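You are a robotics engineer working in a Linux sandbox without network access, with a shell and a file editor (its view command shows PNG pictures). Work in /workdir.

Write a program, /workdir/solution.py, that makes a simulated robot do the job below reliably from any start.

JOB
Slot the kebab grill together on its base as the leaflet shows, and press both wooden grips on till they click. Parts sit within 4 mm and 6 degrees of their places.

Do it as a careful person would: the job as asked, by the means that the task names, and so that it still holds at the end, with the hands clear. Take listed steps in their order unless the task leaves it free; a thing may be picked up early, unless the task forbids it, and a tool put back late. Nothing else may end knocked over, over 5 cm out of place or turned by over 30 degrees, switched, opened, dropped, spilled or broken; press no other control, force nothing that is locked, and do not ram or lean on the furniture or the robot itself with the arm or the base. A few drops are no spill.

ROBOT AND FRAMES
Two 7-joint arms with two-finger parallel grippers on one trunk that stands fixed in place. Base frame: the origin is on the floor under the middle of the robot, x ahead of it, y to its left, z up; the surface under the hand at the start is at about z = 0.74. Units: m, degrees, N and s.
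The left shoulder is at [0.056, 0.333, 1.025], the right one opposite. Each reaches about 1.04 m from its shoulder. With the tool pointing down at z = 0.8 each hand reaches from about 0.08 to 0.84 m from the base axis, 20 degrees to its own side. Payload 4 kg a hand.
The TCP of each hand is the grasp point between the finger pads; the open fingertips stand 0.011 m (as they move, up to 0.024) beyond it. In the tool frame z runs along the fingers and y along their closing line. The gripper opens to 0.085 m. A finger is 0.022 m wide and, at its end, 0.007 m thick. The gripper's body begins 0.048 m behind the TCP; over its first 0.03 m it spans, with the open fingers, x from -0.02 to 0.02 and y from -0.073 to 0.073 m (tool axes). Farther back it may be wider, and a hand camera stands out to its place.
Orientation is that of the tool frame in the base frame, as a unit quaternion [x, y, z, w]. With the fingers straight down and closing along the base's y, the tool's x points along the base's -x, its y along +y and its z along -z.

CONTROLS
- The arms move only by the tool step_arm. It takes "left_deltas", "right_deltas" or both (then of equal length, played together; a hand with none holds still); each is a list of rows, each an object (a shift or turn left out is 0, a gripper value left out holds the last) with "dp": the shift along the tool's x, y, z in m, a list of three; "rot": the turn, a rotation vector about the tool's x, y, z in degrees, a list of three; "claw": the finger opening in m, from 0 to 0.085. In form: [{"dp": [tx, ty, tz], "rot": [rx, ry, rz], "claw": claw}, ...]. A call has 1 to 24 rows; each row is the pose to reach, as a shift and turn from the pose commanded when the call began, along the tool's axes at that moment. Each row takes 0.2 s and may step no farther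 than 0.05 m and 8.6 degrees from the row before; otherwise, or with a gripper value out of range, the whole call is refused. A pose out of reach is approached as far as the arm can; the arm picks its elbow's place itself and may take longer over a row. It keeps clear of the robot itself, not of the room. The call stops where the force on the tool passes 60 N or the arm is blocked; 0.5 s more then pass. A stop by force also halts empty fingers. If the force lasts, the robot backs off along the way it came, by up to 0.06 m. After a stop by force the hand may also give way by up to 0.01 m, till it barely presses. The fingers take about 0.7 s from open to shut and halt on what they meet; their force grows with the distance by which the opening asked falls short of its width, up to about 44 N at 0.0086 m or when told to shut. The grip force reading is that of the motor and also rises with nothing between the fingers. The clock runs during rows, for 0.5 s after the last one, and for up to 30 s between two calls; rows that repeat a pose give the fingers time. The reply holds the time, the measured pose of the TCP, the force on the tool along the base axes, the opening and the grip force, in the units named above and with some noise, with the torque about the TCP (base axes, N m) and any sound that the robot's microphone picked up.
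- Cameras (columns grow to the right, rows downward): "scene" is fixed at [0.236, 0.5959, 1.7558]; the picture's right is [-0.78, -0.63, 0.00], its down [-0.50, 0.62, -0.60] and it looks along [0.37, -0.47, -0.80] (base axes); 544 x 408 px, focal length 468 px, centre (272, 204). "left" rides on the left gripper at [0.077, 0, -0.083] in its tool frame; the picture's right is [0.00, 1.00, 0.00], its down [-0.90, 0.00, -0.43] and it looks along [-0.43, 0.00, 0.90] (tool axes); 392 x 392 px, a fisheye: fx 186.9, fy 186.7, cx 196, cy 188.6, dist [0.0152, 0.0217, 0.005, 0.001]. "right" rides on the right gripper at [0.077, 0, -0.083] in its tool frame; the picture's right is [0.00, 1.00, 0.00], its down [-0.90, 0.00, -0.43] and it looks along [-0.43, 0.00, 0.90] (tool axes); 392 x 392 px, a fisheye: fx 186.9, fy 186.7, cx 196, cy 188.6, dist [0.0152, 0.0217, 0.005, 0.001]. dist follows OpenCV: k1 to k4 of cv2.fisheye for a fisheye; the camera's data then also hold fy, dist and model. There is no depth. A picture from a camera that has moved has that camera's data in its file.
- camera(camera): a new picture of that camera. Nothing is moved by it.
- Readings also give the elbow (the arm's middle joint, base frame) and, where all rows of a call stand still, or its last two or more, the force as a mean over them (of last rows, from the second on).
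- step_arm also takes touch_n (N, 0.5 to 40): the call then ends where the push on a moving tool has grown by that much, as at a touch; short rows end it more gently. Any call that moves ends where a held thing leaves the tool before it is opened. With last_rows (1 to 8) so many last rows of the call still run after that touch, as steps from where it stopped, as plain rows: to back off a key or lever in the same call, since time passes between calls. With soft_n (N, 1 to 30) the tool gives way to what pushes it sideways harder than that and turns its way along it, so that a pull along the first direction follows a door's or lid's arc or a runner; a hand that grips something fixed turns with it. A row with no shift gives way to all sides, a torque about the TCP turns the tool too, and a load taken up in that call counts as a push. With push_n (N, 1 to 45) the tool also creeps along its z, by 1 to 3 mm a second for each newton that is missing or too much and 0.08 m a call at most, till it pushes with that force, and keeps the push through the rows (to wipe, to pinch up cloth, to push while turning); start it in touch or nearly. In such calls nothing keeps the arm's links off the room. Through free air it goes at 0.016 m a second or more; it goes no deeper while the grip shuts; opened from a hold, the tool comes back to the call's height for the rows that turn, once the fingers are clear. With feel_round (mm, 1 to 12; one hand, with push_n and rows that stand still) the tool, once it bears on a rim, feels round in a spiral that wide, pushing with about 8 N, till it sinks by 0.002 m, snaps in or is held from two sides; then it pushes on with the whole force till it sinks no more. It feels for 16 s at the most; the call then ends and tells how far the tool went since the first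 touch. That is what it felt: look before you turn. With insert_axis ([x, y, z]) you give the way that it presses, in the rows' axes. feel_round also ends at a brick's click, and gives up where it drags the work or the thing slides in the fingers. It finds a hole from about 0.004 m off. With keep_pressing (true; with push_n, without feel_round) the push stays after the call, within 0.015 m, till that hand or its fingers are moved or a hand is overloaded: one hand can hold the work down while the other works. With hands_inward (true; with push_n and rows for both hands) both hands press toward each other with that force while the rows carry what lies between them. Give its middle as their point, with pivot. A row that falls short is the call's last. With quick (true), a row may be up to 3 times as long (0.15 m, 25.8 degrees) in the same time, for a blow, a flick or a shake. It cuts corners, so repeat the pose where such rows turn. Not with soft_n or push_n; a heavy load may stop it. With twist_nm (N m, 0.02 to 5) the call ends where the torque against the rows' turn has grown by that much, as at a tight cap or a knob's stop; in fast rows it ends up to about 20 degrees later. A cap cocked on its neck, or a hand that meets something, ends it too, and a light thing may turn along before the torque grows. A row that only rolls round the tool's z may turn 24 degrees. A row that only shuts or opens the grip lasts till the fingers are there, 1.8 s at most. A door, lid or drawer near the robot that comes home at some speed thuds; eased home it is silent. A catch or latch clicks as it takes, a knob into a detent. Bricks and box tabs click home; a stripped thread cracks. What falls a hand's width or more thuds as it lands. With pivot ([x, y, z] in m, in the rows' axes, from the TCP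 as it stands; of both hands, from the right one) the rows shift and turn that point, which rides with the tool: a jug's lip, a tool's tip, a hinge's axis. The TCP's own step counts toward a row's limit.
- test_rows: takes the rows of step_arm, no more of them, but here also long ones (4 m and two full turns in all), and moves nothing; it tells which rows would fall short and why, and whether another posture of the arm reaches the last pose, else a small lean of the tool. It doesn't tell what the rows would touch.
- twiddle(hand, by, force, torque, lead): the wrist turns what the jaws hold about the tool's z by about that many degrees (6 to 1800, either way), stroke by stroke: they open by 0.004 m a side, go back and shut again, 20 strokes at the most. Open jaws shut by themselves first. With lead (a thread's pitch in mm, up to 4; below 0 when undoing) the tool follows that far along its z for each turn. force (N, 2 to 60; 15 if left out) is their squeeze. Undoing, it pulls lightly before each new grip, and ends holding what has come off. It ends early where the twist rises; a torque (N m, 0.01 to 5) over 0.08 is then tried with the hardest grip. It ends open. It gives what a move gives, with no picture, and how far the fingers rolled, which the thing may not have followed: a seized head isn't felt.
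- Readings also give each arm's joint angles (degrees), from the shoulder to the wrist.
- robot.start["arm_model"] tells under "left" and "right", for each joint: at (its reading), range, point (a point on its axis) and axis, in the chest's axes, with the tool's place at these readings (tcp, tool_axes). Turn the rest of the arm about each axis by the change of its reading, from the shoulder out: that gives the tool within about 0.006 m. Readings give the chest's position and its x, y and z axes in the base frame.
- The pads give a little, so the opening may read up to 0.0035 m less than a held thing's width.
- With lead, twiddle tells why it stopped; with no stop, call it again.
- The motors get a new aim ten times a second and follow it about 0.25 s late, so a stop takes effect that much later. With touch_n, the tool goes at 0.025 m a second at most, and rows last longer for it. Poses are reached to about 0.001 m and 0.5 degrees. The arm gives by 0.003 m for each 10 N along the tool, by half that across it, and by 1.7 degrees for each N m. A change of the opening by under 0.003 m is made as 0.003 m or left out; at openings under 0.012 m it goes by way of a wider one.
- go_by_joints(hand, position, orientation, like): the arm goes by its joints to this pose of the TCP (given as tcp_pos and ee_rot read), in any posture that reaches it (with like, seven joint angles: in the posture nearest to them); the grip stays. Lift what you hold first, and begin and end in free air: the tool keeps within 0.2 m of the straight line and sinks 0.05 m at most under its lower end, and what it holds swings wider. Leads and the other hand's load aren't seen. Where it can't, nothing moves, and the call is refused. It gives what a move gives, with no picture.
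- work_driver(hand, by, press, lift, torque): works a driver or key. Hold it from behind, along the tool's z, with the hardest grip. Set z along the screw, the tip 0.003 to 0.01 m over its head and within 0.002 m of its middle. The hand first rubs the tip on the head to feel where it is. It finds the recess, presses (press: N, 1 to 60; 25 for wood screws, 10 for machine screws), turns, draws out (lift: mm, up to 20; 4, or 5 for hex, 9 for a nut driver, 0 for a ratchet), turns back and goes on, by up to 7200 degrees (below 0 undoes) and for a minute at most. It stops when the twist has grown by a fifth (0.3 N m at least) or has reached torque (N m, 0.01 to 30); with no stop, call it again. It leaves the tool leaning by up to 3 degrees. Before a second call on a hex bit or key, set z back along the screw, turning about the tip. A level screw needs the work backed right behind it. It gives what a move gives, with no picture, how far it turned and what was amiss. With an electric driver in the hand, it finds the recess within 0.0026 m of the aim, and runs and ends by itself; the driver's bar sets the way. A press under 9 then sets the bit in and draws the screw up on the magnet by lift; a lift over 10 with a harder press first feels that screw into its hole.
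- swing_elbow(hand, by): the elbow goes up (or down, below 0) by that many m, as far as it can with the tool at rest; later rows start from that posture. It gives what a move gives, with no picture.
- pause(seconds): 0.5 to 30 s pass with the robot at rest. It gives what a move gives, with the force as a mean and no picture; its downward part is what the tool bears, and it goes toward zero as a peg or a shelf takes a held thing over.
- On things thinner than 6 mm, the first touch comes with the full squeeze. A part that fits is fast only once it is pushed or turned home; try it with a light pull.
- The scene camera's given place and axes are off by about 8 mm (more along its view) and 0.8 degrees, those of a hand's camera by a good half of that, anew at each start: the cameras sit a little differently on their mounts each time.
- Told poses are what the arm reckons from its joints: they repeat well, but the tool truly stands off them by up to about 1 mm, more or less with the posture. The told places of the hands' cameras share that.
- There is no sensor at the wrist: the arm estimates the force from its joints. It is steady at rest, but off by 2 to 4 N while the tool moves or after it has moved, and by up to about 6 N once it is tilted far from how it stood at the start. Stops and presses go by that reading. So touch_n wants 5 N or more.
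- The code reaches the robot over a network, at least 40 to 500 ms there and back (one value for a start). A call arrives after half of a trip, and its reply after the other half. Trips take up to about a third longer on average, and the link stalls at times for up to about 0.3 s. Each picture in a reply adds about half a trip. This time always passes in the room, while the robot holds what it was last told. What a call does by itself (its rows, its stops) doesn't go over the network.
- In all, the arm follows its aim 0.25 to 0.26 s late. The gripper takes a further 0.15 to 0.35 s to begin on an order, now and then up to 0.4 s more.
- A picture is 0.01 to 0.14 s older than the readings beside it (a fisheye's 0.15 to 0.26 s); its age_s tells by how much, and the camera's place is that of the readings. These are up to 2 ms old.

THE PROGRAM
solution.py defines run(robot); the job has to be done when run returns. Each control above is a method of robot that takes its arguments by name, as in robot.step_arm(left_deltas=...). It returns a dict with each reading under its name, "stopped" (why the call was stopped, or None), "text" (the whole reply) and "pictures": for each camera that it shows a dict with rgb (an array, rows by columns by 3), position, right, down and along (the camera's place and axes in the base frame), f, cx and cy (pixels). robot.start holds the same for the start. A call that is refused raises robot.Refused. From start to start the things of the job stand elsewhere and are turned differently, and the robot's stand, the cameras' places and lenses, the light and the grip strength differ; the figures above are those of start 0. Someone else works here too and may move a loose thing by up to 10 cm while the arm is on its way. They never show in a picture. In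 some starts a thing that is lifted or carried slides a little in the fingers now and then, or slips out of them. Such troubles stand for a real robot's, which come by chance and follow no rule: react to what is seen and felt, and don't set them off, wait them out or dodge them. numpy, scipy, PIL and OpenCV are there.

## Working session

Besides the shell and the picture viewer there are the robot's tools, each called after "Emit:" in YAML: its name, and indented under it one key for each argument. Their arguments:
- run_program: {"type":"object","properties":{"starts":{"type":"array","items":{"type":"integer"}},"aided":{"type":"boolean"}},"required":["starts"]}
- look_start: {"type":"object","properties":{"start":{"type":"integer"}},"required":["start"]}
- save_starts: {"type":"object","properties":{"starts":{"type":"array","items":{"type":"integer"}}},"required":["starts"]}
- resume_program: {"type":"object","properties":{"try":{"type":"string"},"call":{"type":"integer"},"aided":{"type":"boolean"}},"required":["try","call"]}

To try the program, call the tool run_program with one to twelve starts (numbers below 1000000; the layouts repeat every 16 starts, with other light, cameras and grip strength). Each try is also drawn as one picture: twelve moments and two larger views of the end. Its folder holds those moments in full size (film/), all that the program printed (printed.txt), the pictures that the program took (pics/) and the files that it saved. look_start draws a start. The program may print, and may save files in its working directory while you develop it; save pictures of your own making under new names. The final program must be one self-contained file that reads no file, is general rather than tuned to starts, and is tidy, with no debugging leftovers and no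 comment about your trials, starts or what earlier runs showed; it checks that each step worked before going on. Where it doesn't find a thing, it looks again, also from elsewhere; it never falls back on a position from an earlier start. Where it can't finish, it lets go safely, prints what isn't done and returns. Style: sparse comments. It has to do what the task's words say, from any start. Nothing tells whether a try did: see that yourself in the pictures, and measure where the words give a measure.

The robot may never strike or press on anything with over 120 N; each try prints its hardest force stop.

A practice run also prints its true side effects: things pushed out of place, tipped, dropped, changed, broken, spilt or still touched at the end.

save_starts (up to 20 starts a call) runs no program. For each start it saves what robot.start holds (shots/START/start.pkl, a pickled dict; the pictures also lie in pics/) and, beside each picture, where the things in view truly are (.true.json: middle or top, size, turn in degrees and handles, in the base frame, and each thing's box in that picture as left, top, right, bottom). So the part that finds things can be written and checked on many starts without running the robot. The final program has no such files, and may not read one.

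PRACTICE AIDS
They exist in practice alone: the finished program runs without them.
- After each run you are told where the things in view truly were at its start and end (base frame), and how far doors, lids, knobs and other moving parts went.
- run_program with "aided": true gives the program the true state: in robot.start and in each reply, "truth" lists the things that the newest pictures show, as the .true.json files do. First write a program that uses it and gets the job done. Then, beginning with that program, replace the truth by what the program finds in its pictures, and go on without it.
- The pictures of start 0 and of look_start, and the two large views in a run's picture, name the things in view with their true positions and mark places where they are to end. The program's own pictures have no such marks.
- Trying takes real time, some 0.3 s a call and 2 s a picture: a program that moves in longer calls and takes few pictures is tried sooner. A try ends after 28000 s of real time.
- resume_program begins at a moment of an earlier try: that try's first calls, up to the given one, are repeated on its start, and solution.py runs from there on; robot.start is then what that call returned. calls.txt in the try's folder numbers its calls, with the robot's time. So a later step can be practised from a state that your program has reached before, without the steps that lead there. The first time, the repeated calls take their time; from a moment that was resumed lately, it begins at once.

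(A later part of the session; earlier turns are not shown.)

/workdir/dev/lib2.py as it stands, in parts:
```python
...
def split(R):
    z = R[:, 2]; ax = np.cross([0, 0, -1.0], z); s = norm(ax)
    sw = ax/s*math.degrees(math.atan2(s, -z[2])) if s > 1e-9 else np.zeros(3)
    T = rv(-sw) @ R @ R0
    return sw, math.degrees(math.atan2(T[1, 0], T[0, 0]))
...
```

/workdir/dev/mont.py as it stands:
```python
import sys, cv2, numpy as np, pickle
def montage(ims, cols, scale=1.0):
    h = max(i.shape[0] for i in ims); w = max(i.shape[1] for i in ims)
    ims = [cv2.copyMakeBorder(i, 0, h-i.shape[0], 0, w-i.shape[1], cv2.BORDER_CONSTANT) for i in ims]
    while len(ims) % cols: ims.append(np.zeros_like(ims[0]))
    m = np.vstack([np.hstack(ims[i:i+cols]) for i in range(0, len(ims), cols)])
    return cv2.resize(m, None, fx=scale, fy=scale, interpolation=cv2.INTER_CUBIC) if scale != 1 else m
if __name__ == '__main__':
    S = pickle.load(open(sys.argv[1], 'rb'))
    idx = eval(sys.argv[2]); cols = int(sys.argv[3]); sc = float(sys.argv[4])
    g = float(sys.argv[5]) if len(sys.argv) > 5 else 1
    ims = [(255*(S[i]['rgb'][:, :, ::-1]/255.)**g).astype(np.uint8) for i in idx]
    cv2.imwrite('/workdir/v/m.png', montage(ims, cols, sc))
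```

Emit:
run_program:
  starts: [16,17,18,19,20,21,22,25,26,28,29,31]
  aided: true

```text
start 16: the program ran to its end; ended at 251 s after 120 calls; force stops 0; side effects: mangal grip0 on the floor; picture: runs/017_start16/film.png
truly, at the start (base frame, m): grill base middle [0.721, 0.007, 0.758], turned 177.0 degrees; grill end plate middle [0.682, 0.34, 0.827], turned 0.0 degrees; grill end plate middle [0.746, 0.34, 0.827], turned 0.0 degrees; grill side plate middle [0.554, 0.34, 0.792], turned -90.0 degrees; grill side plate middle [0.618, 0.34, 0.792], turned -90.0 degrees; charcoal plate middle [0.571, -0.324, 0.761], turned 73.0 degrees; wire grid middle [0.78, -0.256, 0.759], turned 90.0 degrees; wooden grip middle [0.494, 0.004, 0.751], turned 159.0 degrees; wooden grip middle [0.505, -0.113, 0.751], turned 96.0 degrees
truly, at the end (base frame, m): grill base middle [0.721, 0.007, 0.758], turned 177.0 degrees; grill end plate middle [0.682, 0.34, 0.827], turned 0.0 degrees; grill end plate middle [0.746, 0.34, 0.827], turned 0.0 degrees; grill side plate middle [0.554, 0.34, 0.792], turned -90.0 degrees; grill side plate middle [0.618, 0.34, 0.792], turned -90.0 degrees; charcoal plate middle [0.571, -0.324, 0.761], turned 73.0 degrees; wire grid middle [0.78, -0.256, 0.759], turned 90.0 degrees; wooden grip middle [0.294, 0.19, 0.011], turned 179.0 degrees; wooden grip middle [0.505, -0.113, 0.751], turned 96.0 degrees
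<run_path>.Trouble: the part slipped out of the fingers

start 17: the program ran to its end; ended at 677 s after 408 calls; force stops 0; side effects: none; picture: runs/017_start17/film.png
truly, at the start (base frame, m): grill base middle [0.555, 0.038, 0.758], turned -90.0 degrees; grill end plate middle [0.532, 0.39, 0.827], turned 0.0 degrees; grill end plate middle [0.596, 0.39, 0.827], turned 0.0 degrees; grill side plate middle [0.404, 0.39, 0.792], turned -90.0 degrees; grill side plate middle [0.468, 0.39, 0.792], turned -90.0 degrees; charcoal plate middle [0.397, -0.285, 0.761], turned -105.0 degrees; wire grid middle [0.606, -0.283, 0.759], turned -100.0 degrees; wooden grip middle [0.403, 0.025, 0.751], turned -98.0 degrees; wooden grip middle [0.329, -0.006, 0.751], turned -4.0 degrees
truly, at the end (base frame, m): grill base middle [0.555, 0.038, 0.758], turned -90.0 degrees; grill end plate middle [0.556, 0.153, 0.827], turned -90.0 degrees; grill end plate middle [0.555, -0.077, 0.827], turned -90.0 degrees; grill side plate middle [0.62, 0.038, 0.832], turned -90.0 degrees; grill side plate middle [0.491, 0.038, 0.832], turned 89.0 degrees; charcoal plate middle [0.555, 0.04, 0.816], turned -90.0 degrees; wire grid middle [0.555, 0.039, 0.887], turned -90.0 degrees; wooden grip middle [0.403, 0.025, 0.751], turned -98.0 degrees; wooden grip middle [0.329, -0.006, 0.751], turned -4.0 degrees
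<run_path>.Trouble: the wooden grip could not be gripped

start 18: the program ran to its end; ended at 1113 s after 639 calls; force stops 0; side effects: none; picture: runs/017_start18/film.png
truly, at the start (base frame, m): grill base middle [0.663, -0.05, 0.758], turned -96.0 degrees; grill end plate middle [0.682, 0.29, 0.827], turned 0.0 degrees; grill end plate middle [0.746, 0.29, 0.827], turned 0.0 degrees; grill side plate middle [0.554, 0.29, 0.792], turned -90.0 degrees; grill side plate middle [0.618, 0.29, 0.792], turned -90.0 degrees; charcoal plate middle [0.528, -0.351, 0.761], turned -98.0 degrees; wire grid middle [0.736, -0.419, 0.759], turned -74.0 degrees; wooden grip middle [0.822, -0.063, 0.751], turned 139.0 degrees; wooden grip middle [0.516, -0.154, 0.751], turned -3.0 degrees
truly, at the end (base frame, m): grill base middle [0.663, -0.05, 0.758], turned -96.0 degrees; grill end plate middle [0.652, -0.165, 0.827], turned 84.0 degrees; grill end plate middle [0.676, 0.064, 0.827], turned 84.0 degrees; grill side plate middle [0.728, -0.057, 0.832], turned -96.0 degrees; grill side plate middle [0.6, -0.043, 0.832], turned -96.0 degrees; charcoal plate middle [0.663, -0.051, 0.816], turned -96.0 degrees; wire grid middle [0.665, -0.049, 0.887], turned -96.0 degrees; wooden grip middle [0.575, -0.324, 0.753], turned 150.0 degrees; wooden grip middle [0.652, -0.165, 0.9], turned 84.0 degrees
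<run_path>.Trouble: the right arm was held up: None

start 19: the program ran to its end; ended at 960 s after 614 calls; force stops 0; side effects: none; picture: runs/017_start19/film.png
truly, at the start (base frame, m): grill base middle [0.719, -0.021, 0.758], turned -90.0 degrees; grill end plate middle [0.682, 0.29, 0.827], turned 0.0 degrees; grill end plate middle [0.746, 0.29, 0.827], turned 0.0 degrees; grill side plate middle [0.554, 0.29, 0.792], turned -90.0 degrees; grill side plate middle [0.618, 0.29, 0.792], turned -90.0 degrees; charcoal plate middle [0.53, -0.312, 0.761], turned -83.0 degrees; wire grid middle [0.747, -0.417, 0.759], turned 116.0 degrees; wooden grip middle [0.484, 0.25, 0.751], turned -13.0 degrees; wooden grip middle [0.563, -0.066, 0.751], turned 47.0 degrees
truly, at the end (base frame, m): grill base middle [0.657, -0.024, 0.758], turned -91.0 degrees; grill end plate middle [0.655, -0.139, 0.827], turned -91.0 degrees; grill end plate middle [0.659, 0.091, 0.827], turned -91.0 degrees; grill side plate middle [0.593, -0.023, 0.832], turned 89.0 degrees; grill side plate middle [0.721, -0.025, 0.832], turned -91.0 degrees; charcoal plate middle [0.657, -0.024, 0.816], turned -91.0 degrees; wire grid middle [0.658, -0.023, 0.887], turned 89.0 degrees; wooden grip middle [0.552, -0.301, 0.753], turned 150.0 degrees; wooden grip middle [0.655, -0.139, 0.9], turned 89.0 degrees
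<run_path>.Trouble: the right arm was held up: None

start 20: the program ran to its end; ended at 476 s after 296 calls; force stops 0; side effects: none; picture: runs/017_start20/film.png
truly, at the start (base frame, m): grill base middle [0.525, 0.031, 0.758], turned 177.0 degrees; grill end plate middle [0.532, 0.29, 0.827], turned 0.0 degrees; grill end plate middle [0.596, 0.29, 0.827], turned 0.0 degrees; grill side plate middle [0.404, 0.29, 0.792], turned -90.0 degrees; grill side plate middle [0.468, 0.29, 0.792], turned -90.0 degrees; charcoal plate middle [0.438, -0.432, 0.761], turned -87.0 degrees; wire grid middle [0.659, -0.253, 0.759], turned -101.0 degrees; wooden grip middle [0.345, 0.198, 0.751], turned 62.0 degrees; wooden grip middle [0.501, -0.248, 0.751], turned 35.0 degrees
truly, at the end (base frame, m): grill base middle [0.525, 0.031, 0.758], turned 177.0 degrees; grill end plate middle [0.64, 0.025, 0.827], turned 177.0 degrees; grill end plate middle [0.41, 0.036, 0.827], turned 177.0 degrees; grill side plate middle [0.522, -0.033, 0.832], turned 177.0 degrees; grill side plate middle [0.468, 0.289, 0.792], turned -90.0 degrees; charcoal plate middle [0.438, -0.432, 0.761], turned -87.0 degrees; wire grid middle [0.659, -0.253, 0.759], turned -101.0 degrees; wooden grip middle [0.345, 0.198, 0.751], turned 62.0 degrees; wooden grip middle [0.501, -0.248, 0.751], turned 35.0 degrees
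<run_path>.Trouble: the part slipped out of the fingers

start 21: the program ran to its end; ended at 223 s after 107 calls; force stops 0; side effects: none; picture: runs/017_start21/film.png
truly, at the start (base frame, m): grill base middle [0.58, 0.068, 0.758], turned 85.0 degrees; grill end plate middle [0.582, 0.39, 0.827], turned 0.0 degrees; grill end plate middle [0.646, 0.39, 0.827], turned 0.0 degrees; grill side plate middle [0.454, 0.39, 0.792], turned -90.0 degrees; grill side plate middle [0.518, 0.39, 0.792], turned -90.0 degrees; charcoal plate middle [0.434, -0.257, 0.761], turned -97.0 degrees; wire grid middle [0.673, -0.372, 0.759], turned 5.0 degrees; wooden grip middle [0.376, 0.199, 0.751], turned -132.0 degrees; wooden grip middle [0.43, 0.107, 0.751], turned -167.0 degrees
truly, at the end (base frame, m): grill base middle [0.58, 0.068, 0.758], turned 85.0 degrees; grill end plate middle [0.579, 0.391, 0.827], turned 0.0 degrees; grill end plate middle [0.603, 0.309, 0.81], turned -1.0 degrees; grill side plate middle [0.454, 0.39, 0.792], turned -90.0 degrees; grill side plate middle [0.518, 0.39, 0.792], turned -90.0 degrees; charcoal plate middle [0.434, -0.257, 0.761], turned -97.0 degrees; wire grid middle [0.673, -0.372, 0.759], turned 5.0 degrees; wooden grip middle [0.376, 0.199, 0.751], turned -132.0 degrees; wooden grip middle [0.43, 0.107, 0.751], turned -167.0 degrees
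<run_path>.Trouble: the part slipped out of the fingers

start 22: the program ran to its end; ended at 757 s after 420 calls; force stops 0; side effects: none; picture: runs/017_start22/film.png
truly, at the start (base frame, m): grill base middle [0.68, 0.12, 0.758], turned -90.0 degrees; grill end plate middle [0.682, 0.44, 0.827], turned 0.0 degrees; grill end plate middle [0.746, 0.44, 0.827], turned 0.0 degrees; grill side plate middle [0.554, 0.44, 0.792], turned -90.0 degrees; grill side plate middle [0.618, 0.44, 0.792], turned -90.0 degrees; charcoal plate middle [0.559, -0.173, 0.761], turned -79.0 degrees; wire grid middle [0.797, -0.159, 0.759], turned 91.0 degrees; wooden grip middle [0.487, 0.285, 0.751], turned -138.0 degrees; wooden grip middle [0.52, 0.187, 0.751], turned 143.0 degrees
truly, at the end (base frame, m): grill base middle [0.647, 0.115, 0.758], turned -90.0 degrees; grill end plate middle [0.646, 0.23, 0.827], turned -90.0 degrees; grill end plate middle [0.648, 0.0, 0.827], turned -90.0 degrees; grill side plate middle [0.711, 0.116, 0.832], turned 90.0 degrees; grill side plate middle [0.582, 0.115, 0.832], turned -90.0 degrees; charcoal plate middle [0.561, -0.172, 0.761], turned -79.0 degrees; wire grid middle [0.797, -0.159, 0.759], turned 91.0 degrees; wooden grip middle [0.487, 0.285, 0.751], turned -138.0 degrees; wooden grip middle [0.499, 0.174, 0.751], turned 150.0 degrees
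<run_path>.Trouble: the part slipped out of the fingers

start 25: the program ran to its end; ended at 700 s after 449 calls; force stops 0; side effects: none; picture: runs/017_start25/film.png
truly, at the start (base frame, m): grill base middle [0.601, 0.118, 0.758], turned -103.0 degrees; grill end plate middle [0.582, 0.44, 0.827], turned 0.0 degrees; grill end plate middle [0.646, 0.44, 0.827], turned 0.0 degrees; grill side plate middle [0.454, 0.44, 0.792], turned -90.0 degrees; grill side plate middle [0.518, 0.44, 0.792], turned -90.0 degrees; charcoal plate middle [0.468, -0.235, 0.761], turned 71.0 degrees; wire grid middle [0.684, -0.238, 0.759], turned -78.0 degrees; wooden grip middle [0.399, 0.148, 0.751], turned -99.0 degrees; wooden grip middle [0.421, -0.043, 0.751], turned -179.0 degrees
truly, at the end (base frame, m): grill base middle [0.602, 0.109, 0.758], turned -103.0 degrees; grill end plate middle [0.628, 0.221, 0.827], turned -103.0 degrees; grill end plate middle [0.575, -0.003, 0.827], turned -103.0 degrees; grill side plate middle [0.539, 0.124, 0.832], turned -103.0 degrees; grill side plate middle [0.664, 0.094, 0.832], turned -103.0 degrees; charcoal plate middle [0.602, 0.11, 0.816], turned 77.0 degrees; wire grid middle [0.603, 0.117, 0.887], turned -103.0 degrees; wooden grip middle [0.399, 0.148, 0.751], turned -99.0 degrees; wooden grip middle [0.421, -0.043, 0.751], turned -179.0 degrees
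<run_path>.Trouble: the part slipped out of the fingers

start 26: the program ran to its end; ended at 928 s after 647 calls; force stops 0; side effects: none; picture: runs/017_start26/film.png
truly, at the start (base frame, m): grill base middle [0.529, 0.021, 0.758], turned 89.0 degrees; grill end plate middle [0.582, 0.34, 0.827], turned 0.0 degrees; grill end plate middle [0.646, 0.34, 0.827], turned 0.0 degrees; grill side plate middle [0.454, 0.34, 0.792], turned -90.0 degrees; grill side plate middle [0.518, 0.34, 0.792], turned -90.0 degrees; charcoal plate middle [0.447, -0.333, 0.761], turned -87.0 degrees; wire grid middle [0.626, -0.338, 0.759], turned 90.0 degrees; wooden grip middle [0.379, 0.073, 0.751], turned -45.0 degrees; wooden grip middle [0.705, 0.111, 0.751], turned -129.0 degrees
truly, at the end (base frame, m): grill base middle [0.529, 0.021, 0.758], turned 89.0 degrees; grill end plate middle [0.53, 0.136, 0.827], turned -91.0 degrees; grill end plate middle [0.527, -0.094, 0.827], turned -91.0 degrees; grill side plate middle [0.592, 0.02, 0.832], turned -91.0 degrees; grill side plate middle [0.465, 0.022, 0.832], turned 89.0 degrees; charcoal plate middle [0.529, 0.021, 0.816], turned -91.0 degrees; wire grid middle [0.529, 0.022, 0.887], turned 89.0 degrees; wooden grip middle [0.527, -0.094, 0.9], turned 89.0 degrees; wooden grip middle [0.53, 0.136, 0.9], turned -90.0 degrees

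start 28: the program ran to its end; ended at 647 s after 319 calls; force stops 0; side effects: none; picture: runs/017_start28/film.png
truly, at the start (base frame, m): grill base middle [0.597, -0.008, 0.758], turned -163.0 degrees; grill end plate middle [0.582, 0.29, 0.827], turned 0.0 degrees; grill end plate middle [0.646, 0.29, 0.827], turned 0.0 degrees; grill side plate middle [0.454, 0.29, 0.792], turned -90.0 degrees; grill side plate middle [0.518, 0.29, 0.792], turned -90.0 degrees; charcoal plate middle [0.442, -0.353, 0.761], turned 86.0 degrees; wire grid middle [0.641, -0.297, 0.759], turned -78.0 degrees; wooden grip middle [0.39, 0.128, 0.751], turned 177.0 degrees; wooden grip middle [0.373, -0.128, 0.751], turned -142.0 degrees
truly, at the end (base frame, m): grill base middle [0.569, -0.024, 0.758], turned -163.0 degrees; grill end plate middle [0.679, 0.009, 0.827], turned 17.0 degrees; grill end plate middle [0.459, -0.058, 0.827], turned -163.0 degrees; grill side plate middle [0.454, 0.289, 0.792], turned -90.0 degrees; grill side plate middle [0.588, -0.086, 0.832], turned -163.0 degrees; charcoal plate middle [0.442, -0.353, 0.761], turned 86.0 degrees; wire grid middle [0.641, -0.297, 0.759], turned -78.0 degrees; wooden grip middle [0.39, 0.128, 0.751], turned 177.0 degrees; wooden grip middle [0.373, -0.128, 0.751], turned -142.0 degrees
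<run_path>.Trouble: the part slipped out of the fingers

start 29: the program ran to its end; ended at 777 s after 521 calls; force stops 0; side effects: none; picture: runs/017_start29/film.png
truly, at the start (base frame, m): grill base middle [0.716, 0.04, 0.758], turned -3.0 degrees; grill end plate middle [0.682, 0.34, 0.827], turned 0.0 degrees; grill end plate middle [0.746, 0.34, 0.827], turned 0.0 degrees; grill side plate middle [0.554, 0.34, 0.792], turned -90.0 degrees; grill side plate middle [0.618, 0.34, 0.792], turned -90.0 degrees; charcoal plate middle [0.53, -0.298, 0.761], turned -82.0 degrees; wire grid middle [0.759, -0.302, 0.759], turned 96.0 degrees; wooden grip middle [0.508, 0.178, 0.751], turned -180.0 degrees; wooden grip middle [0.512, -0.1, 0.751], turned 35.0 degrees
truly, at the end (base frame, m): grill base middle [0.62, 0.045, 0.758], turned -2.0 degrees; grill end plate middle [0.735, 0.041, 0.827], turned -2.0 degrees; grill end plate middle [0.505, 0.049, 0.827], turned 178.0 degrees; grill side plate middle [0.618, -0.019, 0.832], turned -2.0 degrees; grill side plate middle [0.622, 0.11, 0.832], turned 178.0 degrees; charcoal plate middle [0.62, 0.046, 0.816], turned 178.0 degrees; wire grid middle [0.62, 0.046, 0.887], turned 178.0 degrees; wooden grip middle [0.626, -0.125, 0.751], turned 89.0 degrees; wooden grip middle [0.501, -0.226, 0.753], turned 150.0 degrees
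<run_path>.Trouble: the wooden grip is not where it was

start 31: the program ran to its end; ended at 365 s after 206 calls; force stops 0; side effects: mangal end0 is still touched; picture: runs/017_start31/film.png
truly, at the start (base frame, m): grill base middle [0.657, 0.042, 0.758], turned -8.0 degrees; grill end plate middle [0.632, 0.34, 0.827], turned 0.0 degrees; grill end plate middle [0.696, 0.34, 0.827], turned 0.0 degrees; grill side plate middle [0.504, 0.34, 0.792], turned -90.0 degrees; grill side plate middle [0.568, 0.34, 0.792], turned -90.0 degrees; charcoal plate middle [0.487, -0.307, 0.761], turned -96.0 degrees; wire grid middle [0.679, -0.207, 0.759], turned -80.0 degrees; wooden grip middle [0.431, 0.076, 0.751], turned 164.0 degrees; wooden grip middle [0.46, -0.108, 0.751], turned 180.0 degrees
truly, at the end (base frame, m): grill base middle [0.601, 0.046, 0.758], turned -8.0 degrees; grill end plate middle [0.487, 0.061, 0.864], turned 172.0 degrees; grill end plate middle [0.716, 0.029, 0.827], turned 172.0 degrees; grill side plate middle [0.504, 0.34, 0.792], turned -90.0 degrees; grill side plate middle [0.568, 0.34, 0.792], turned -90.0 degrees; charcoal plate middle [0.487, -0.307, 0.761], turned -96.0 degrees; wire grid middle [0.679, -0.207, 0.759], turned -80.0 degrees; wooden grip middle [0.624, 0.202, 0.751], turned -150.0 degrees; wooden grip middle [0.46, -0.108, 0.751], turned 180.0 degrees
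<run_path>.Trouble: the right arm was held up: None
```

```bash
cd /workdir; for s in 16 20 21 22 25 28; do echo == $s; grep -B3 -m1 'left the tool' runs/017_start$s/log.txt | sed -E 's/ +/ /g; s/; the commanded pose.*one//' | cut -c1-220; tail -1 runs/017_start$s/log.txt | grep -o "('[a-z ]*', \[[^]]*\], [-0-9.]*, [1-9][0-9]*)" | grep -v ', [12])' | tr '\n' ' '; echo; done; for s in 17 18 19 29 31; do echo == $s; tail -9 runs/017_start$s/log.txt | head -8 | sed -E 's/ +/ /g' | cut -c1-330; done
```

```text
== 16
 150.1 track [10, 11] wood[0.493 0.005 0.752] y69 wood 0.93/111 err [-1.2 0.6 0.9] t90/90
 150.1 rolled cap [-0.93 0.36 0. ] rating 0.48 [(159.0, 90)]
 160.3 <take right wood lean0 c0.0 gap 0.0263 force 26.8 span 0.549 [ 14. 59. -44. 83. 46. 57. -2.]
 163.6 * right [0.4923 0.0042 0.9268] F [ 0.6 -1.7 -0.8] gap 0.017 ['heard: thud, thud', 'stopped in row 5 (right hand): the held thing left the tool'] [ 12. 48. -52. 74. 37. 75. 5.]
('wooden grip', [0.294, 0.19, 0.011], 179.0, 90) ('wooden grip', [0.505, -0.113, 0.751], 96.0, 90) 
== 20
 376.9 track [31] side[0.466 0.293 0.792] y90 side 0.76/131 err [-2.3 3.2 -0. ] t0/2
 376.9 track [30, 31] side[0.466 0.293 0.792] y90 side 0.75/226 err [-2.2 2.9 -0.1] t0/2
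 389.8 <take left side lean2 c0.4 gap 0.0027 force 25.0 span 0.425 [ 10. 33. 6. 111. -3. 37. -93.]
 393.1 * left [0.4658 0.2915 0.9929] F [-0.8 0.1 -0.6] gap 0.0 ['stopped in row 6 (left hand): the held thing left the tool'] [ 12. 17. 8. 97. -1. 67. -94.]
('wooden grip', [0.345, 0.198, 0.751], 62.0, 90) ('wooden grip', [0.501, -0.248, 0.751], 35.0, 90) 
== 21
 132.7 track [9] end [0.647 0.391 0.827] y90 end 0.80/62 err [1.1 0.6 0.3] t0/0
 132.7 track [8, 9] end [0.647 0.391 0.827] y90 end 0.88/148 err [1.3 0.8 0.4] t0/0
 139.9 <take left end lean0 c0.0 gap 0.0029 force 30.2 span 0.614 [-11. 46. -10. 67. 8. 67. -89.]
 144.3 * left [0.6388 0.3463 1.0637] F [1.2 1.6 0.2] gap 0.0 ['heard: thud', 'stopped in row 8 (left hand): the held thing left the tool'] [ -6. 40. -12. 47. 8. 94. -82.]
('grill end plate', [0.603, 0.309, 0.81], -1.0, 21) ('wooden grip', [0.376, 0.199, 0.751], -132.0, 90) ('wooden grip', [0.43, 0.107, 0.751], -167.0, 90) 
== 22
 641.3 track [46] char[ 0.559 -0.173 0.761] y101 char 0.97/133 err [0.5 0.4 0.4] t0/0
 641.3 track [45, 46] char[ 0.56 -0.173 0.762] y101 char 0.98/225 err [0.7 0.3 0.6] t0/0
 656.8 <take left char lean10 c1.2 gap 0.0028 force 31.4 span 0.666 [ 30. 69. -38. 50. 33. 62. 22.]
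 660.1 * left [ 0.5589 -0.1717 0.9027] F [ 1.9 -0.3 -0.2] gap 0.0 ['stopped in row 4 (left hand): the held thing left the tool'] [ 31. 61. -39. 41. 29. 76. 24.]
('wooden grip', [0.487, 0.285, 0.751], -138.0, 90) ('wooden grip', [0.499, 0.174, 0.751], 150.0, 90) 
== 25
 593.5 <vantage P[0.561 0.269 0.97 ] y-0 cpu 0
 600.2 track [45, 46] base[0.6 0.109 0.758] y77 base 0.75/69 end 0.64/93 end 0.64/143 side 0.70/293 side 0.41/139 char 0.84/166 err [-1.8 -0.4 0.4] t0/0 play [ 1.6 -0.7 0.1 0.4 -0. -0.3] [ 2.1 0.3 -0.2 -0.2 -0.3 -0.2]
 600.2 gauge #45 off [ -0.6 0.7 -44. ] [-0.26 -0.99 0.13] slid [ 0.6 -1.1 0.5] [-0. -0.2 -0.3] wire 0.70/106 base 0.92/61 end 0.60/93 end 0.69/145 side 0.76/268 side 0.51/141 char 0.83/170 err [-1.7 0.7 0. ] t1/1
 610.6 * right [0.5886 0.0601 0.9177] F [-0.1 -0.5 1.1] gap 0.0451 ['stopped in row 2 (right hand): the held thing left the tool'] [ 32. 56. -15. 41. 12. 84. -54.]
('wooden grip', [0.399, 0.148, 0.751], -99.0, 90) ('wooden grip', [0.421, -0.043, 0.751], -179.0, 90) 
== 28
 526.5 track [32] side[0.452 0.293 0.792] y90 side 0.91/138 err [-1.9 2.8 -0.1] t0/1
 526.5 track [31, 32] side[0.452 0.291 0.792] y90 side 0.86/231 err [-1.9 1.1 -0.2] t0/1
 543.8 <take left side lean1 c0.4 gap 0.0026 force 28.9 span 0.411 [ 6. 31. -0. 114. 1. 35. -97.]
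 548.1 * left [0.4626 0.2653 0.9982] F [ 0.7 -0.5 -1.3] gap 0.0 ['heard: thud', 'stopped in row 8 (left hand): the held thing left the tool'] [ 8. 17. -1. 96. 1. 68. -92.]
('wooden grip', [0.39, 0.128, 0.751], 177.0, 90) ('wooden grip', [0.373, -0.128, 0.751], -142.0, 90) 
== 17
 622.5 >shift wood[ 0.329 -0.007 0.751] y86 
 631.1 track [44] wood[ 0.329 -0.006 0.751] y86 wood 0.90/37 err [ 0. -0.4 0.1] t90/90
 645.9 track [45] wood[ 0.328 -0.004 0.751] y86 wood 0.90/35 err [-1.3 1.9 0.1] t90/90
 660.1 track [46] wood[ 0.329 -0.007 0.751] y85 wood 0.91/40 err [ 0. -0.7 0.2] t90/90
 674.4 track [47] wood[ 0.328 -0.004 0.751] y85 wood 0.89/31 err [-1.5 1.8 0.2] t90/90
 674.4 TROUBLE in take the wooden grip could not be gripped
 674.4 TROUBLE in shift the wooden grip could not be gripped
 674.4 raise Trouble(f'the {part.shape.name} could not be gripped') < way = self.take(grip, choose) < return self.shift(grip, lambda spot: (way := self.rolling(spot, around)) and way.arm.strain(way.tool(way.goal)) < 0.8) < if not self.ready_grip(part, places[0]): < if job.step(): <run_path>.Trouble: the wooden grip could not be 
== 18
1071.9 rolled cap [ 0.87 -0.5 -0. ] rating 0.35 [(-30.0, 90)]
1086.8 <take right wood lean25 c0.0 gap 0.0762 force 32.9 span 0.640 [ 10. 68. 40. 61. -42. 89. -2.]
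1096.6 >install wood[ 0.576 -0.325 0.753] y-120 P[0.115 0. 0.147] y90
1108.7 track [68] wood[ 0.577 -0.325 0.753] y-120 wood 0.90/35 err [ 1.9 -0.8 0. ] t0/0
1111.0 * SHORT right from [ 0.4791 -0.2727 0.9791] to [ 0.5748 -0.3283 0.811 ] [ 0.17 0.3 -0.94] at [ 0.5315 -0.304 0.9802] [ 0.17 0.3 -0.94] off 0.2 10 [ -35. 89. -138. 97. -97. -118. 176.] [-11. 40. 0. 100. -32. 37. 97.]
1111.0 TROUBLE in take the right arm was held up: None
1111.0 TROUBLE in install the right arm was held up: None
1111.0 raise Trouble(f'the {self.name} arm was held up: {self.readings["stopped"]}') < return self.go(*(Pose(at(p.t, max(p.t[2], height)), p.R) for p in (start, goal)), goal, **options) < arm.travel(way.tool().shifted(rise * Z), claw=way.opening, exact=True) < way = self.take(part, lambda: self.choose(part, place)) < self.instal
== 19
 922.9 rolled cap [ 0.87 -0.5 -0. ] rating 0.45 [(-30.0, 90)]
 935.0 <take right wood lean25 c0.0 gap 0.076 force 27.5 span 0.610 [ 17. 66. 45. 70. -46. 87. 1.]
 944.3 >install wood[ 0.551 -0.3 0.753] y60 P[0.115 0. 0.147] y90
 955.7 track [65] wood[ 0.555 -0.3 0.753] y60 wood 0.87/27 err [3.2 0.8 0.1] t0/0
 958.0 * SHORT right from [ 0.4543 -0.249 0.9802] to [ 0.5532 -0.3038 0.8111] [ 0.17 0.3 -0.94] at [ 0.5367 -0.2935 0.9791] [ 0.17 0.3 -0.94] off 0.2 10 [ -34. 89. -138. 96. -96. -117. 176.] [ -8. 38. 0. 106. -35. 34. 98.]
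 958.0 TROUBLE in take the right arm was held up: None
 958.0 TROUBLE in install the right arm was held up: None
 958.0 raise Trouble(f'the {self.name} arm was held up: {self.readings["stopped"]}') < return self.go(*(Pose(at(p.t, max(p.t[2], height)), p.R) for p in (start, goal)), goal, **options) < arm.travel(way.tool().shifted(rise * Z), claw=way.opening, exact=True) < way = self.take(part, lambda: self.choose(part, place)) < self.instal
== 29
 740.7 rolled cap [ 0.87 -0.5 -0. ] rating 0.46 [(-30.0, 90)]
 752.7 <take right wood lean25 c0.0 gap 0.0759 force 21.7 span 0.559 [ 4. 54. 0. 82. -15. 65. -24.]
 761.7 >install wood[ 0.501 -0.226 0.753] y60 P[-0.115 0. 0.147] y90
 775.2 track [55] wood[ 0.501 -0.226 0.753] y60 wood 0.00/0 err [0. 0.5 0. ] t0/0
 775.2 find wooden grip None
 775.2 TROUBLE in take the wooden grip is not where it was
 775.2 TROUBLE in install the wooden grip is not where it was
 775.2 raise Trouble(f'the {part.shape.name} is not where it was') < self.locate(part, views) < way = self.take(part, lambda: self.choose(part, place)) < self.install(part, places[0]) < if job.step(): <run_path>.Trouble: the wooden grip is not where it was
== 31
 332.1 track [28] end [0.632 0.34 0.828] y90 end 0.59/70 err [-0.4 -0.3 0.5] t0/0
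 332.1 track [27, 28] end [0.632 0.34 0.828] y90 end 0.77/145 err [-0.3 -0.3 0.7] t0/0
 343.0 <take left end lean0 c0.0 gap 0.0027 force 28.9 span 0.597 [-151. -66. -97. 71. -64. 92. -49.]
 357.2 <vantage P[0.283 0.057 0.97 ] y80 cpu 0
 362.9 * right [ 0.2869 -0.0505 0.9961] F [ 1.8 -0.5 -0.8] gap 0.0 ['the right forearm leant on something, up to 9 N'] [ 18. 13. -55. 110. 31. 64. -26.]
 362.9 * SHORT right from [ 0.3004 -0.5601 1.081 ] to [0.2833 0.0565 0.97 ] [ 0.34 -0.06 -0.94] at [ 0.2869 -0.0505 0.9961] [ 0.28 -0.06 -0.96] off 19.7 24 [ 18. 13. -55. 110. 31. 64. -26.] [74. 21. 0. 99. 23. 60. -5.]
 362.9 TROUBLE in install the right arm was held up: None
 362.9 raise Trouble(f'the {self.name} arm was held up: {self.readings["stopped"]}') < return self.go(*(Pose(at(p.t, max(p.t[2], height)), p.R) for p in (start, goal)), goal, **options) < watcher.travel(self.vantage(way, seat, seat.shifted(up)), claw=0.0, exact=True) < self.install(part, places[0]) < if job.step(): <run_path>.Tr
```

```bash
cd /workdir; cat > dev/joints.py <<'EOF'
import sys,pickle,numpy as np
np.set_printoptions(suppress=True,linewidth=200,precision=2)
S=pickle.load(open('/workdir/runs/'+sys.argv[1]+'/shots.pkl','rb')); a=sys.argv[2]; last=None
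for i,d in list(enumerate(S))[int(sys.argv[3]):int(sys.argv[4])]:
    s=d['state']; j=np.array(s[a+'_joint angles']).round()
    if last is None or abs(j-last).max()>8: print(i,d['tag'],np.array(s[a+'_tcp_pos']),j,np.array(s[a+'_elbow']))
    last=j
EOF
python3 dev/joints.py 017_start31 left 0 40; echo; python3 dev/joints.py 017_start18 right 50 70; grep '>' runs/017_start31/log.txt | cut -c1-100; tail -12 runs/017_start18/log.txt | head -5 | cut -c1-200
```

```text
0 26 [0.56 0.27 1.08] [ -8.  14. -22.  89.  11.  58. -16.] [0.15 0.35 1.43]
1 34 [0.5  0.22 1.  ] [  14.   24.   -5.   85.    7.   73. -120.] [0.23 0.29 1.41]
2 40 [0.45 0.06 1.  ] [ 32.  17. -21. 102.  35.  54. -80.] [0.17 0.27 1.43]
3 47 [0.62 0.18 1.  ] [ -6.  48. -53.  56.  36.  90.  94.] [0.37 0.37 1.31]
4 61 [0.3  0.56 1.08] [-61.   4. -18.  97.   1.  80.  13.] [0.07 0.36 1.44]
8 127 [0.32 0.1  0.98] [ -83.  -31. -102.  103.  -22.   73.  -89.] [0.02 0.11 1.38]
9 133 [0.43 0.07 0.81] [-108.  -53. -122.   99.  -40.   56.  -76.] [0.15 0.   1.28]
10 140 [0.32 0.1  0.98] [ -82.  -30. -102.  103.  -21.   72.  -89.] [0.02 0.11 1.38]
11 146 [0.43 0.07 0.81] [-108.  -52. -122.   99.  -40.   56.  -76.] [0.15 0.01 1.28]
12 152 [0.32 0.1  0.98] [ -82.  -30. -102.  103.  -21.   72.  -89.] [0.02 0.12 1.38]
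13 157 [0.43 0.07 0.81] [-108.  -52. -122.   99.  -40.   56.  -76.] [0.15 0.01 1.28]
14 192 [0.4  0.06 0.98] [-124.  -23. -150.   93.  -12.   67.   75.] [0.14 0.18 1.41]
15 198 [0.51 0.04 0.82] [-134.  -46. -152.   86.  -25.   53.   88.] [0.26 0.1  1.31]
16 219 [0.45 0.05 0.98] [-125.  -30. -145.   84.  -17.   72.   79.] [0.17 0.15 1.39]
17 231 [0.58 0.33 0.98] [-132.  -62.  -93.   72.  -34.   83.  -65.] [0.3  0.05 1.22]
18 236 [0.7  0.33 0.95] [-149.  -69.  -98.   43.  -41.   92.  -75.] [0.39 0.11 1.17]
19 272 [0.71 0.04 0.92] [-161.  -66. -137.   31.  -68.   95.   98.] [0.42 0.19 1.19]
21 296 [0.72 0.04 0.97] [-164.  -65. -137.   22.  -70.  100.   92.] [0.42 0.21 1.2 ]
23 311 [0.52 0.34 0.98] [-140.  -53.  -87.   87.  -53.   94.  -41.] [0.32 0.1  1.27]
24 316 [0.63 0.34 0.95] [-153.  -61.  -95.   65.  -62.   97.  -52.] [0.38 0.15 1.22]
25 318 [0.52 0.34 0.98] [-140.  -53.  -87.   87.  -53.   94.  -41.] [0.31 0.1  1.27]
26 323 [0.63 0.34 0.95] [-153.  -61.  -95.   65.  -62.   98.  -52.] [0.39 0.15 1.22]
27 327 [0.52 0.34 0.98] [-140.  -53.  -87.   86.  -53.   94.  -41.] [0.32 0.1  1.27]
28 332 [0.63 0.34 0.95] [-153.  -61.  -96.   65.  -62.   98.  -52.] [0.39 0.15 1.22]

50 793 [ 0.66 -0.05  0.93] [ 23.  58.  -5.  34.   4.  89. -32.] [ 0.39 -0.2   1.25]
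54 831 [ 0.62 -0.11  0.98] [-12.  34. -36.  87.  -2.  42.  47.] [ 0.29 -0.38  1.37]
55 838 [ 0.52 -0.06  0.81] [ -0.  43. -30. 112.   2.   6.  40.] [ 0.35 -0.34  1.33]
56 874 [ 0.52 -0.42  0.98] [-20.  45. -10.  58.  -1. 102. -18.] [ 0.33 -0.43  1.33]
57 880 [ 0.58 -0.33  0.81] [-10.  60. -10.  59.  -2.  84. -26.] [ 0.42 -0.4   1.24]
58 916 [ 0.48 -0.27  0.98] [ 27.  20.  27.  96. -10.  66.  62.] [ 0.2  -0.27  1.42]
59 923 [ 0.58 -0.32  0.81] [ 15.  44.  23.  90. -21.  50.  76.] [ 0.35 -0.26  1.32]
60 954 [ 0.65 -0.16  0.94] [ 32.  50.  39.  57. -29.  82.  -5.] [ 0.34 -0.17  1.29]
64 1017 [ 0.53 -0.09  0.98] [ 25.  32.  -4.  74.   2.  73. 150.] [ 0.27 -0.24  1.38]
65 1024 [0.53 0.03 0.81] [ 36.  50.  -2.  74.   3.  56. 141.] [ 0.33 -0.14  1.29]
66 1065 [ 0.53 -0.42  0.98] [  4.  48.  46.  60. -31. 108.   4.] [ 0.38 -0.32  1.3 ]
67 1072 [ 0.58 -0.33  0.81] [ 11.  64.  42.  61. -41.  93.  -2.] [ 0.43 -0.26  1.21]
68 1109 [ 0.48 -0.27  0.98] [ -50.   69. -115.  106. -116.  -86.  176.] [ 0.3  -0.64  1.18]
  19.1  >survey
  91.5  >shift wood[0.431 0.075 0.751] y75  
 133.4  >shift wood[0.43  0.074 0.751] y75  
 180.9  >drag base[0.658 0.042 0.758] y172 P[0.598 0.042 0.739] y172
 219.2  >install end [0.695 0.341 0.827] y90 P[-0.115  0.     0.012] y90
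 301.4  >install end [0.631 0.341 0.827] y90 P[0.115 0.    0.012] y90
 362.9  raise Trouble(f'the {self.name} arm was held up: {self.readings["stopped"]}') < return self.
1064.9    track [66] wood[ 0.576 -0.325  0.751] y-120 wood 0.77/39 err [1.4 0.1 0.2] t90/90
1071.9    track [67] wood[ 0.576 -0.325  0.751] y-120 wood 0.94/63 err [ 1.  -0.2  0.3] t90/90
1071.9    track [66, 67] wood[ 0.576 -0.325  0.751] y-120 wood 0.92/106 err [ 1.2 -0.2  0.4] t90/90
1071.9    rolled cap [ 0.87 -0.5  -0.  ] rating 0.35 [(-30.0, 90)]
1086.8   <take right wood lean25 c0.0 gap 0.0762 force 32.9 span 0.640 [ 10.  68.  40.  61. -42.  89.  -2.]
```

```bash
cd /workdir; cat > dev/slid.py <<'EOF'
import re,sys,glob,numpy as np
n=0
for f in sorted(glob.glob('/workdir/runs/%s_*/log.txt'%sys.argv[1])):
    first=False
    for l in open(f):
        if '<take' in l: first=True
        if 'gauge #' in l:
            v=[np.array(x.split(),float) for x in re.findall(r'\[([^]]*)\]',l)]; n+=first
            if (first and (np.abs(v[2]).max()>3.5 or np.abs(v[3]).max()>1.5)) or (len(v)>4 and np.abs(v[4][:2]).max()>2.2): print(f.split('/')[-2][4:],re.sub(' +',' ',re.sub(r' base \d.* err',' err',l))[:170].strip())
            first=False
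        if ' steps ' in l and ('~' in l or 'False' in l): print(f.split('/')[-2][4:],re.sub(' +',' ',l)[:300].strip())
print(n,'carries')
EOF
python3 dev/slid.py 017; grep -h '\*' runs/017*/log.txt | grep -v "snap\|left the tool\|SHORT\|raise" | sed -E 's/ +/ /g' | cut -c1-200; python3 dev/mont.py runs/017_start25/shots.pkl "[45,46]" 2 2 0.7
```

```text
start17 176.8 gauge #10 off [ -1.4 0.4 -37.7] [ 0.22 -0.52 -0.08] slid [-1.8 -0.1 0.4] [ 0.1 -0. 0. ] end 0.84/143 err [-2.6 0.5 -0.1] t0/0
start17 246.2 gauge #16 off [ 2.6 1. -41.4] [-0.19 -0.19 0.06] slid [-2.1 -0.1 2.6] [ 0. -0.5 0. ] end 0.81/174 err [-2.8 0.1 2.9] t0/0
start17 265.7 steps True 168.5:-4.1 166.6:-3.6 165.2:-1.5 162.6:-1.9 161.6:-1.6 158.3:-1.3 157.4:-0.5 160.3:-5.2 161.0:-2.1~ 158.9:-2.4 156.5:-2.0 154.8:-1.5 147.3:-1.6 147.0:2.9 seat 142.1 F [2.6 0. 2.9]
start17 452.2 steps True 192.6:-4.5 190.5:-1.8 189.1:-2.2 186.2:-1.3 191.3:-4.8 191.0:-5.9~ 188.3:-5.0 186.7:-4.3 184.6:-3.8 175.8:-4.5 167.9:-3.5 159.9:-2.0 156.6:-2.6 154.8:-2.6 152.9:-2.6 151.0:-1.7 148.9:-1.7 147.6:-1.1 150.6:-5.1 150.7:-4.2~ 148.7:-3.0 147.3:-2.3 145.4:-0.4 148.0:-4.7 149.0:-4.5~ 146.
start18 366.0 gauge #22 off [ -0.7 0.6 -42. ] [0.03 0.38 0.24] slid [ 1.4 -0.7 4.7] [-0.1 0.1 0.1] end 0.75/150 err [-1.6 0.5 4.5] t1/0
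start18 400.4 steps False 168.2:-3.1 166.5:-1.7 165.6:1.6 168.3:-3.0 167.8:-2.7~ 166.8:-1.2 166.5:2.7 167.3:-2.7 167.9:-2.5~ 166.5:-1.3 166.1:2.7 169.2:-3.8 168.6:-2.8~ 166.8:-2.2 166.4:2.1 168.1:-3.4 168.7:-2.7~ 166.6:-0.1 166.3:2.8 168.3:-3.2 seat 141.2 F [ 1.8 -0.2 -3.2]
start18 986.0 steps True 190.0:1.0 188.8:3.0 188.8:4.7 190.0:0.9 189.9:0.7~ 189.0:2.4 189.0:3.9 188.9:7.5 189.0:3.4 188.9:3.5~ 188.8:5.2 188.8:7.1 188.8:3.4 188.9:3.8~ 188.9:5.0 183.8:0.8 182.1:1.4 178.5:1.6 175.1:2.0 174.9:5.8 seat 172.5 F [0.3 3. 5.8]
start19 364.5 steps True 169.3:-5.4 167.9:-4.7 165.3:-3.7 163.9:-3.1 161.6:-2.3 165.0:-5.2 165.7:-3.6~ 163.5:-3.1 162.2:-2.8 159.5:-3.4 157.7:-3.3 155.7:-2.6 148.4:-3.4 147.8:0.0 seat 142.0 F [-1.7 1.5 0. ]
start19 456.3 steps True 191.9:-5.3 189.2:-6.0 187.6:-5.6 186.0:-6.1 183.2:-6.0 174.3:-5.4 166.9:-5.2 158.2:-6.2 155.6:-5.4 153.6:-5.6 151.1:-5.4 150.0:-5.9 147.7:-4.9 147.5:-1.6 149.4:-5.9 149.4:-6.1~ 148.0:-5.3 146.0:-4.4 143.2:-5.4 134.4:-4.7 126.7:-4.3 120.1:-4.5 118.6:-3.6 116.1:-1.7 seat 115.4 F [-1.
start20 254.3 gauge #18 off [ 0.6 -3.4 -41.1] [-0.53 -0.02 -0.12] slid [-0.2 1.9 4.5] [ 0.6 -0.2 0.1] end 0.81/118 err [ 1.7 -2.2 4.1] t0/1
start20 323.0 gauge #24 off [ -0.3 3.7 -81.3] [ 0.35 0.6 -0.26] slid [-0.3 1.4 -3.2] [-0.2 -0.8 0.3] side 0.89/258 err [2.6 1. 1.8] t1/1
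start20 327.4 gauge #26 off [ -0.6 1. -85.6] [ 0.42 0.21 -0.22] slid [-0.3 1.7 -3.8] [-0.2 -1. 0.1] side 0.87/258 err [2.5 1.9 1.3] t1/1
start22 273.4 gauge #17 off [ -1.8 0.6 -31. ] [-0.4 1.08 0.05] slid [ 1. -0.3 -5.3] [-0.1 -0.7 -0.2] end 0.86/117 err [1. 0.3 1.2] t1/1
start22 359.7 gauge #25 off [ -1.8 -0.9 -42.7] [-0.44 -0.49 0.35] slid [-0.9 -0.1 3.8] [ 0. -0. -0.2] end 0.79/165 err [ 0.4 -0.6 2.9] t0/0
start22 604.2 steps True 193.3:-4.2 190.9:-3.6 188.7:-3.4 187.0:-3.2 185.3:-3.4 176.0:-2.1 167.4:-3.2 160.1:-3.5 157.0:-3.6 155.4:-3.3 153.3:-3.0 151.5:-3.1 148.9:-2.6 148.0:-1.1 150.8:-5.2 151.6:-4.7~ 149.5:-3.1 148.6:0.1 150.5:-3.4 150.9:-3.3~ 149.1:-3.1 147.1:-2.5 144.9:-2.8 136.1:-2.7 128.4:-2.3 121.9:
start25 202.5 gauge #13 off [ -1. -0.3 -30.7] [ 0.5 -0.28 -0.21] slid [ 0.9 0.1 -6.9] [ 0.2 -0.2 -0.2] end 0.88/120 err [-1.1 1.2 -0.1] t1/1
start26 168.0 gauge #10 off [ -1.1 1.9 -38.9] [ 0.24 -0.57 -0.02] slid [-2.1 -0.7 0.6] [-0.2 -0.3 0.1] end 0.78/138 err [-2.4 -1.3 0.6] t0/0
start26 328.7 steps True 191.4:-7.0 189.4:-6.0 187.9:-5.3 185.4:-7.7 183.5:-7.4 174.8:-5.6 166.6:-5.9 158.1:-4.2 155.4:-6.3 154.1:-5.6 151.6:-3.8 155.7:-6.7 156.3:-7.7~ 153.5:-5.4 151.9:-7.3 149.5:-7.0 147.7:-6.2 146.1:-5.3 143.9:-5.7 134.9:-5.3 126.8:-6.1 120.3:-7.6 117.5:-7.7 115.8:-5.3 seat 115.1 F [ 1.
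start28 455.2 gauge #25 off [ -3.5 -0.6 -80.5] [-0.33 0.81 -0.28] slid [-1.1 0. -5.1] [ 0.1 -0.9 0.1] side 0.96/208 err [-1.5 0.3 0.9] t1/1
start29 265.4 gauge #17 off [ -0.4 0.3 -40.4] [-0.5 -0.51 -0.08] slid [1.6 0.5 4.1] [ 0.1 0.5 -0.1] end 0.90/143 err [-0.9 0.5 3.4] t1/0
start29 523.0 steps True 193.5:-5.9 191.2:-6.4 189.4:-5.2 187.3:-5.3 185.1:-5.9 176.8:-4.9 168.5:-4.7 160.1:-5.2 157.2:-4.2 155.7:-5.0 153.3:-4.7 151.2:-4.6 149.5:-4.2 148.3:-4.2 147.4:-0.9 149.7:-5.5 149.7:-5.6~ 148.7:-3.5 148.0:-0.4 149.4:-5.7 149.8:-5.8~ 147.7:-5.8 145.5:-5.7 136.3:-5.2 128.7:-4.5 122.4
start31 272.4 gauge #19 off [ 2.6 0.3 -41. ] [-0.08 -0.65 -0. ] slid [-2.3 0.1 5.2] [ 0.1 0.9 -0. ] end 0.78/143 err [0.2 0.7 4.3] t1/1
51 carries
 164.7 * left [0.2989 0.5589 1.0797] F [ 1. -2. 0.2] gap 0.0 ['heard: thud'] [-61. 4. -18. 97. 1. 80. 12.]
 362.9 * right [ 0.2869 -0.0505 0.9961] F [ 1.8 -0.5 -0.8] gap 0.0 ['the right forearm leant on something, up to 9 N'] [ 18. 13. -55. 110. 31. 64. -26.]
```

View /workdir/v/m.png

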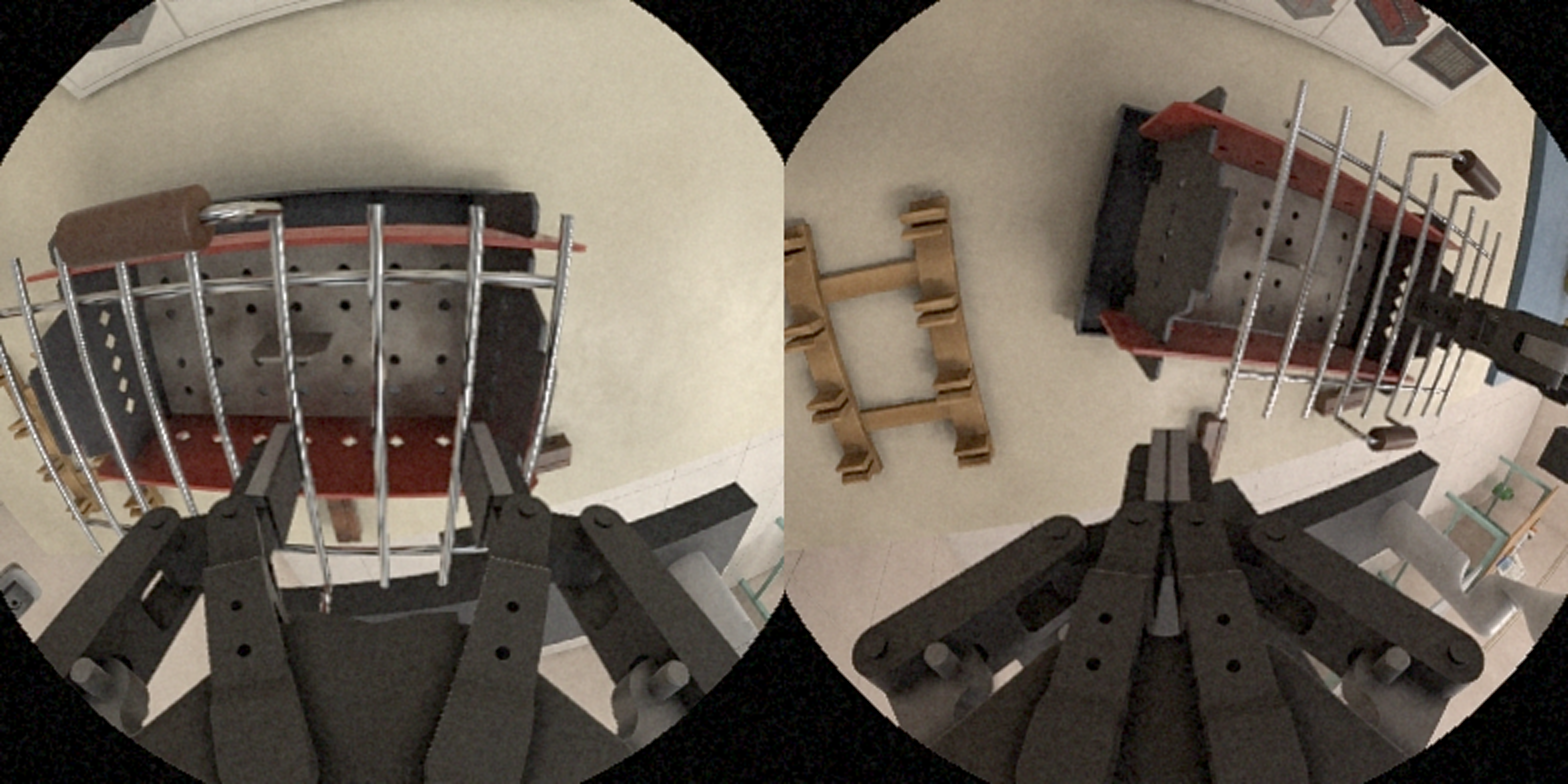

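```bash
cd /workdir; python3 dev/mont.py runs/017_start21/shots.pkl "[10,11,12,13,16,17]" 3 1.3 0.7
```

```text
(no output)
```

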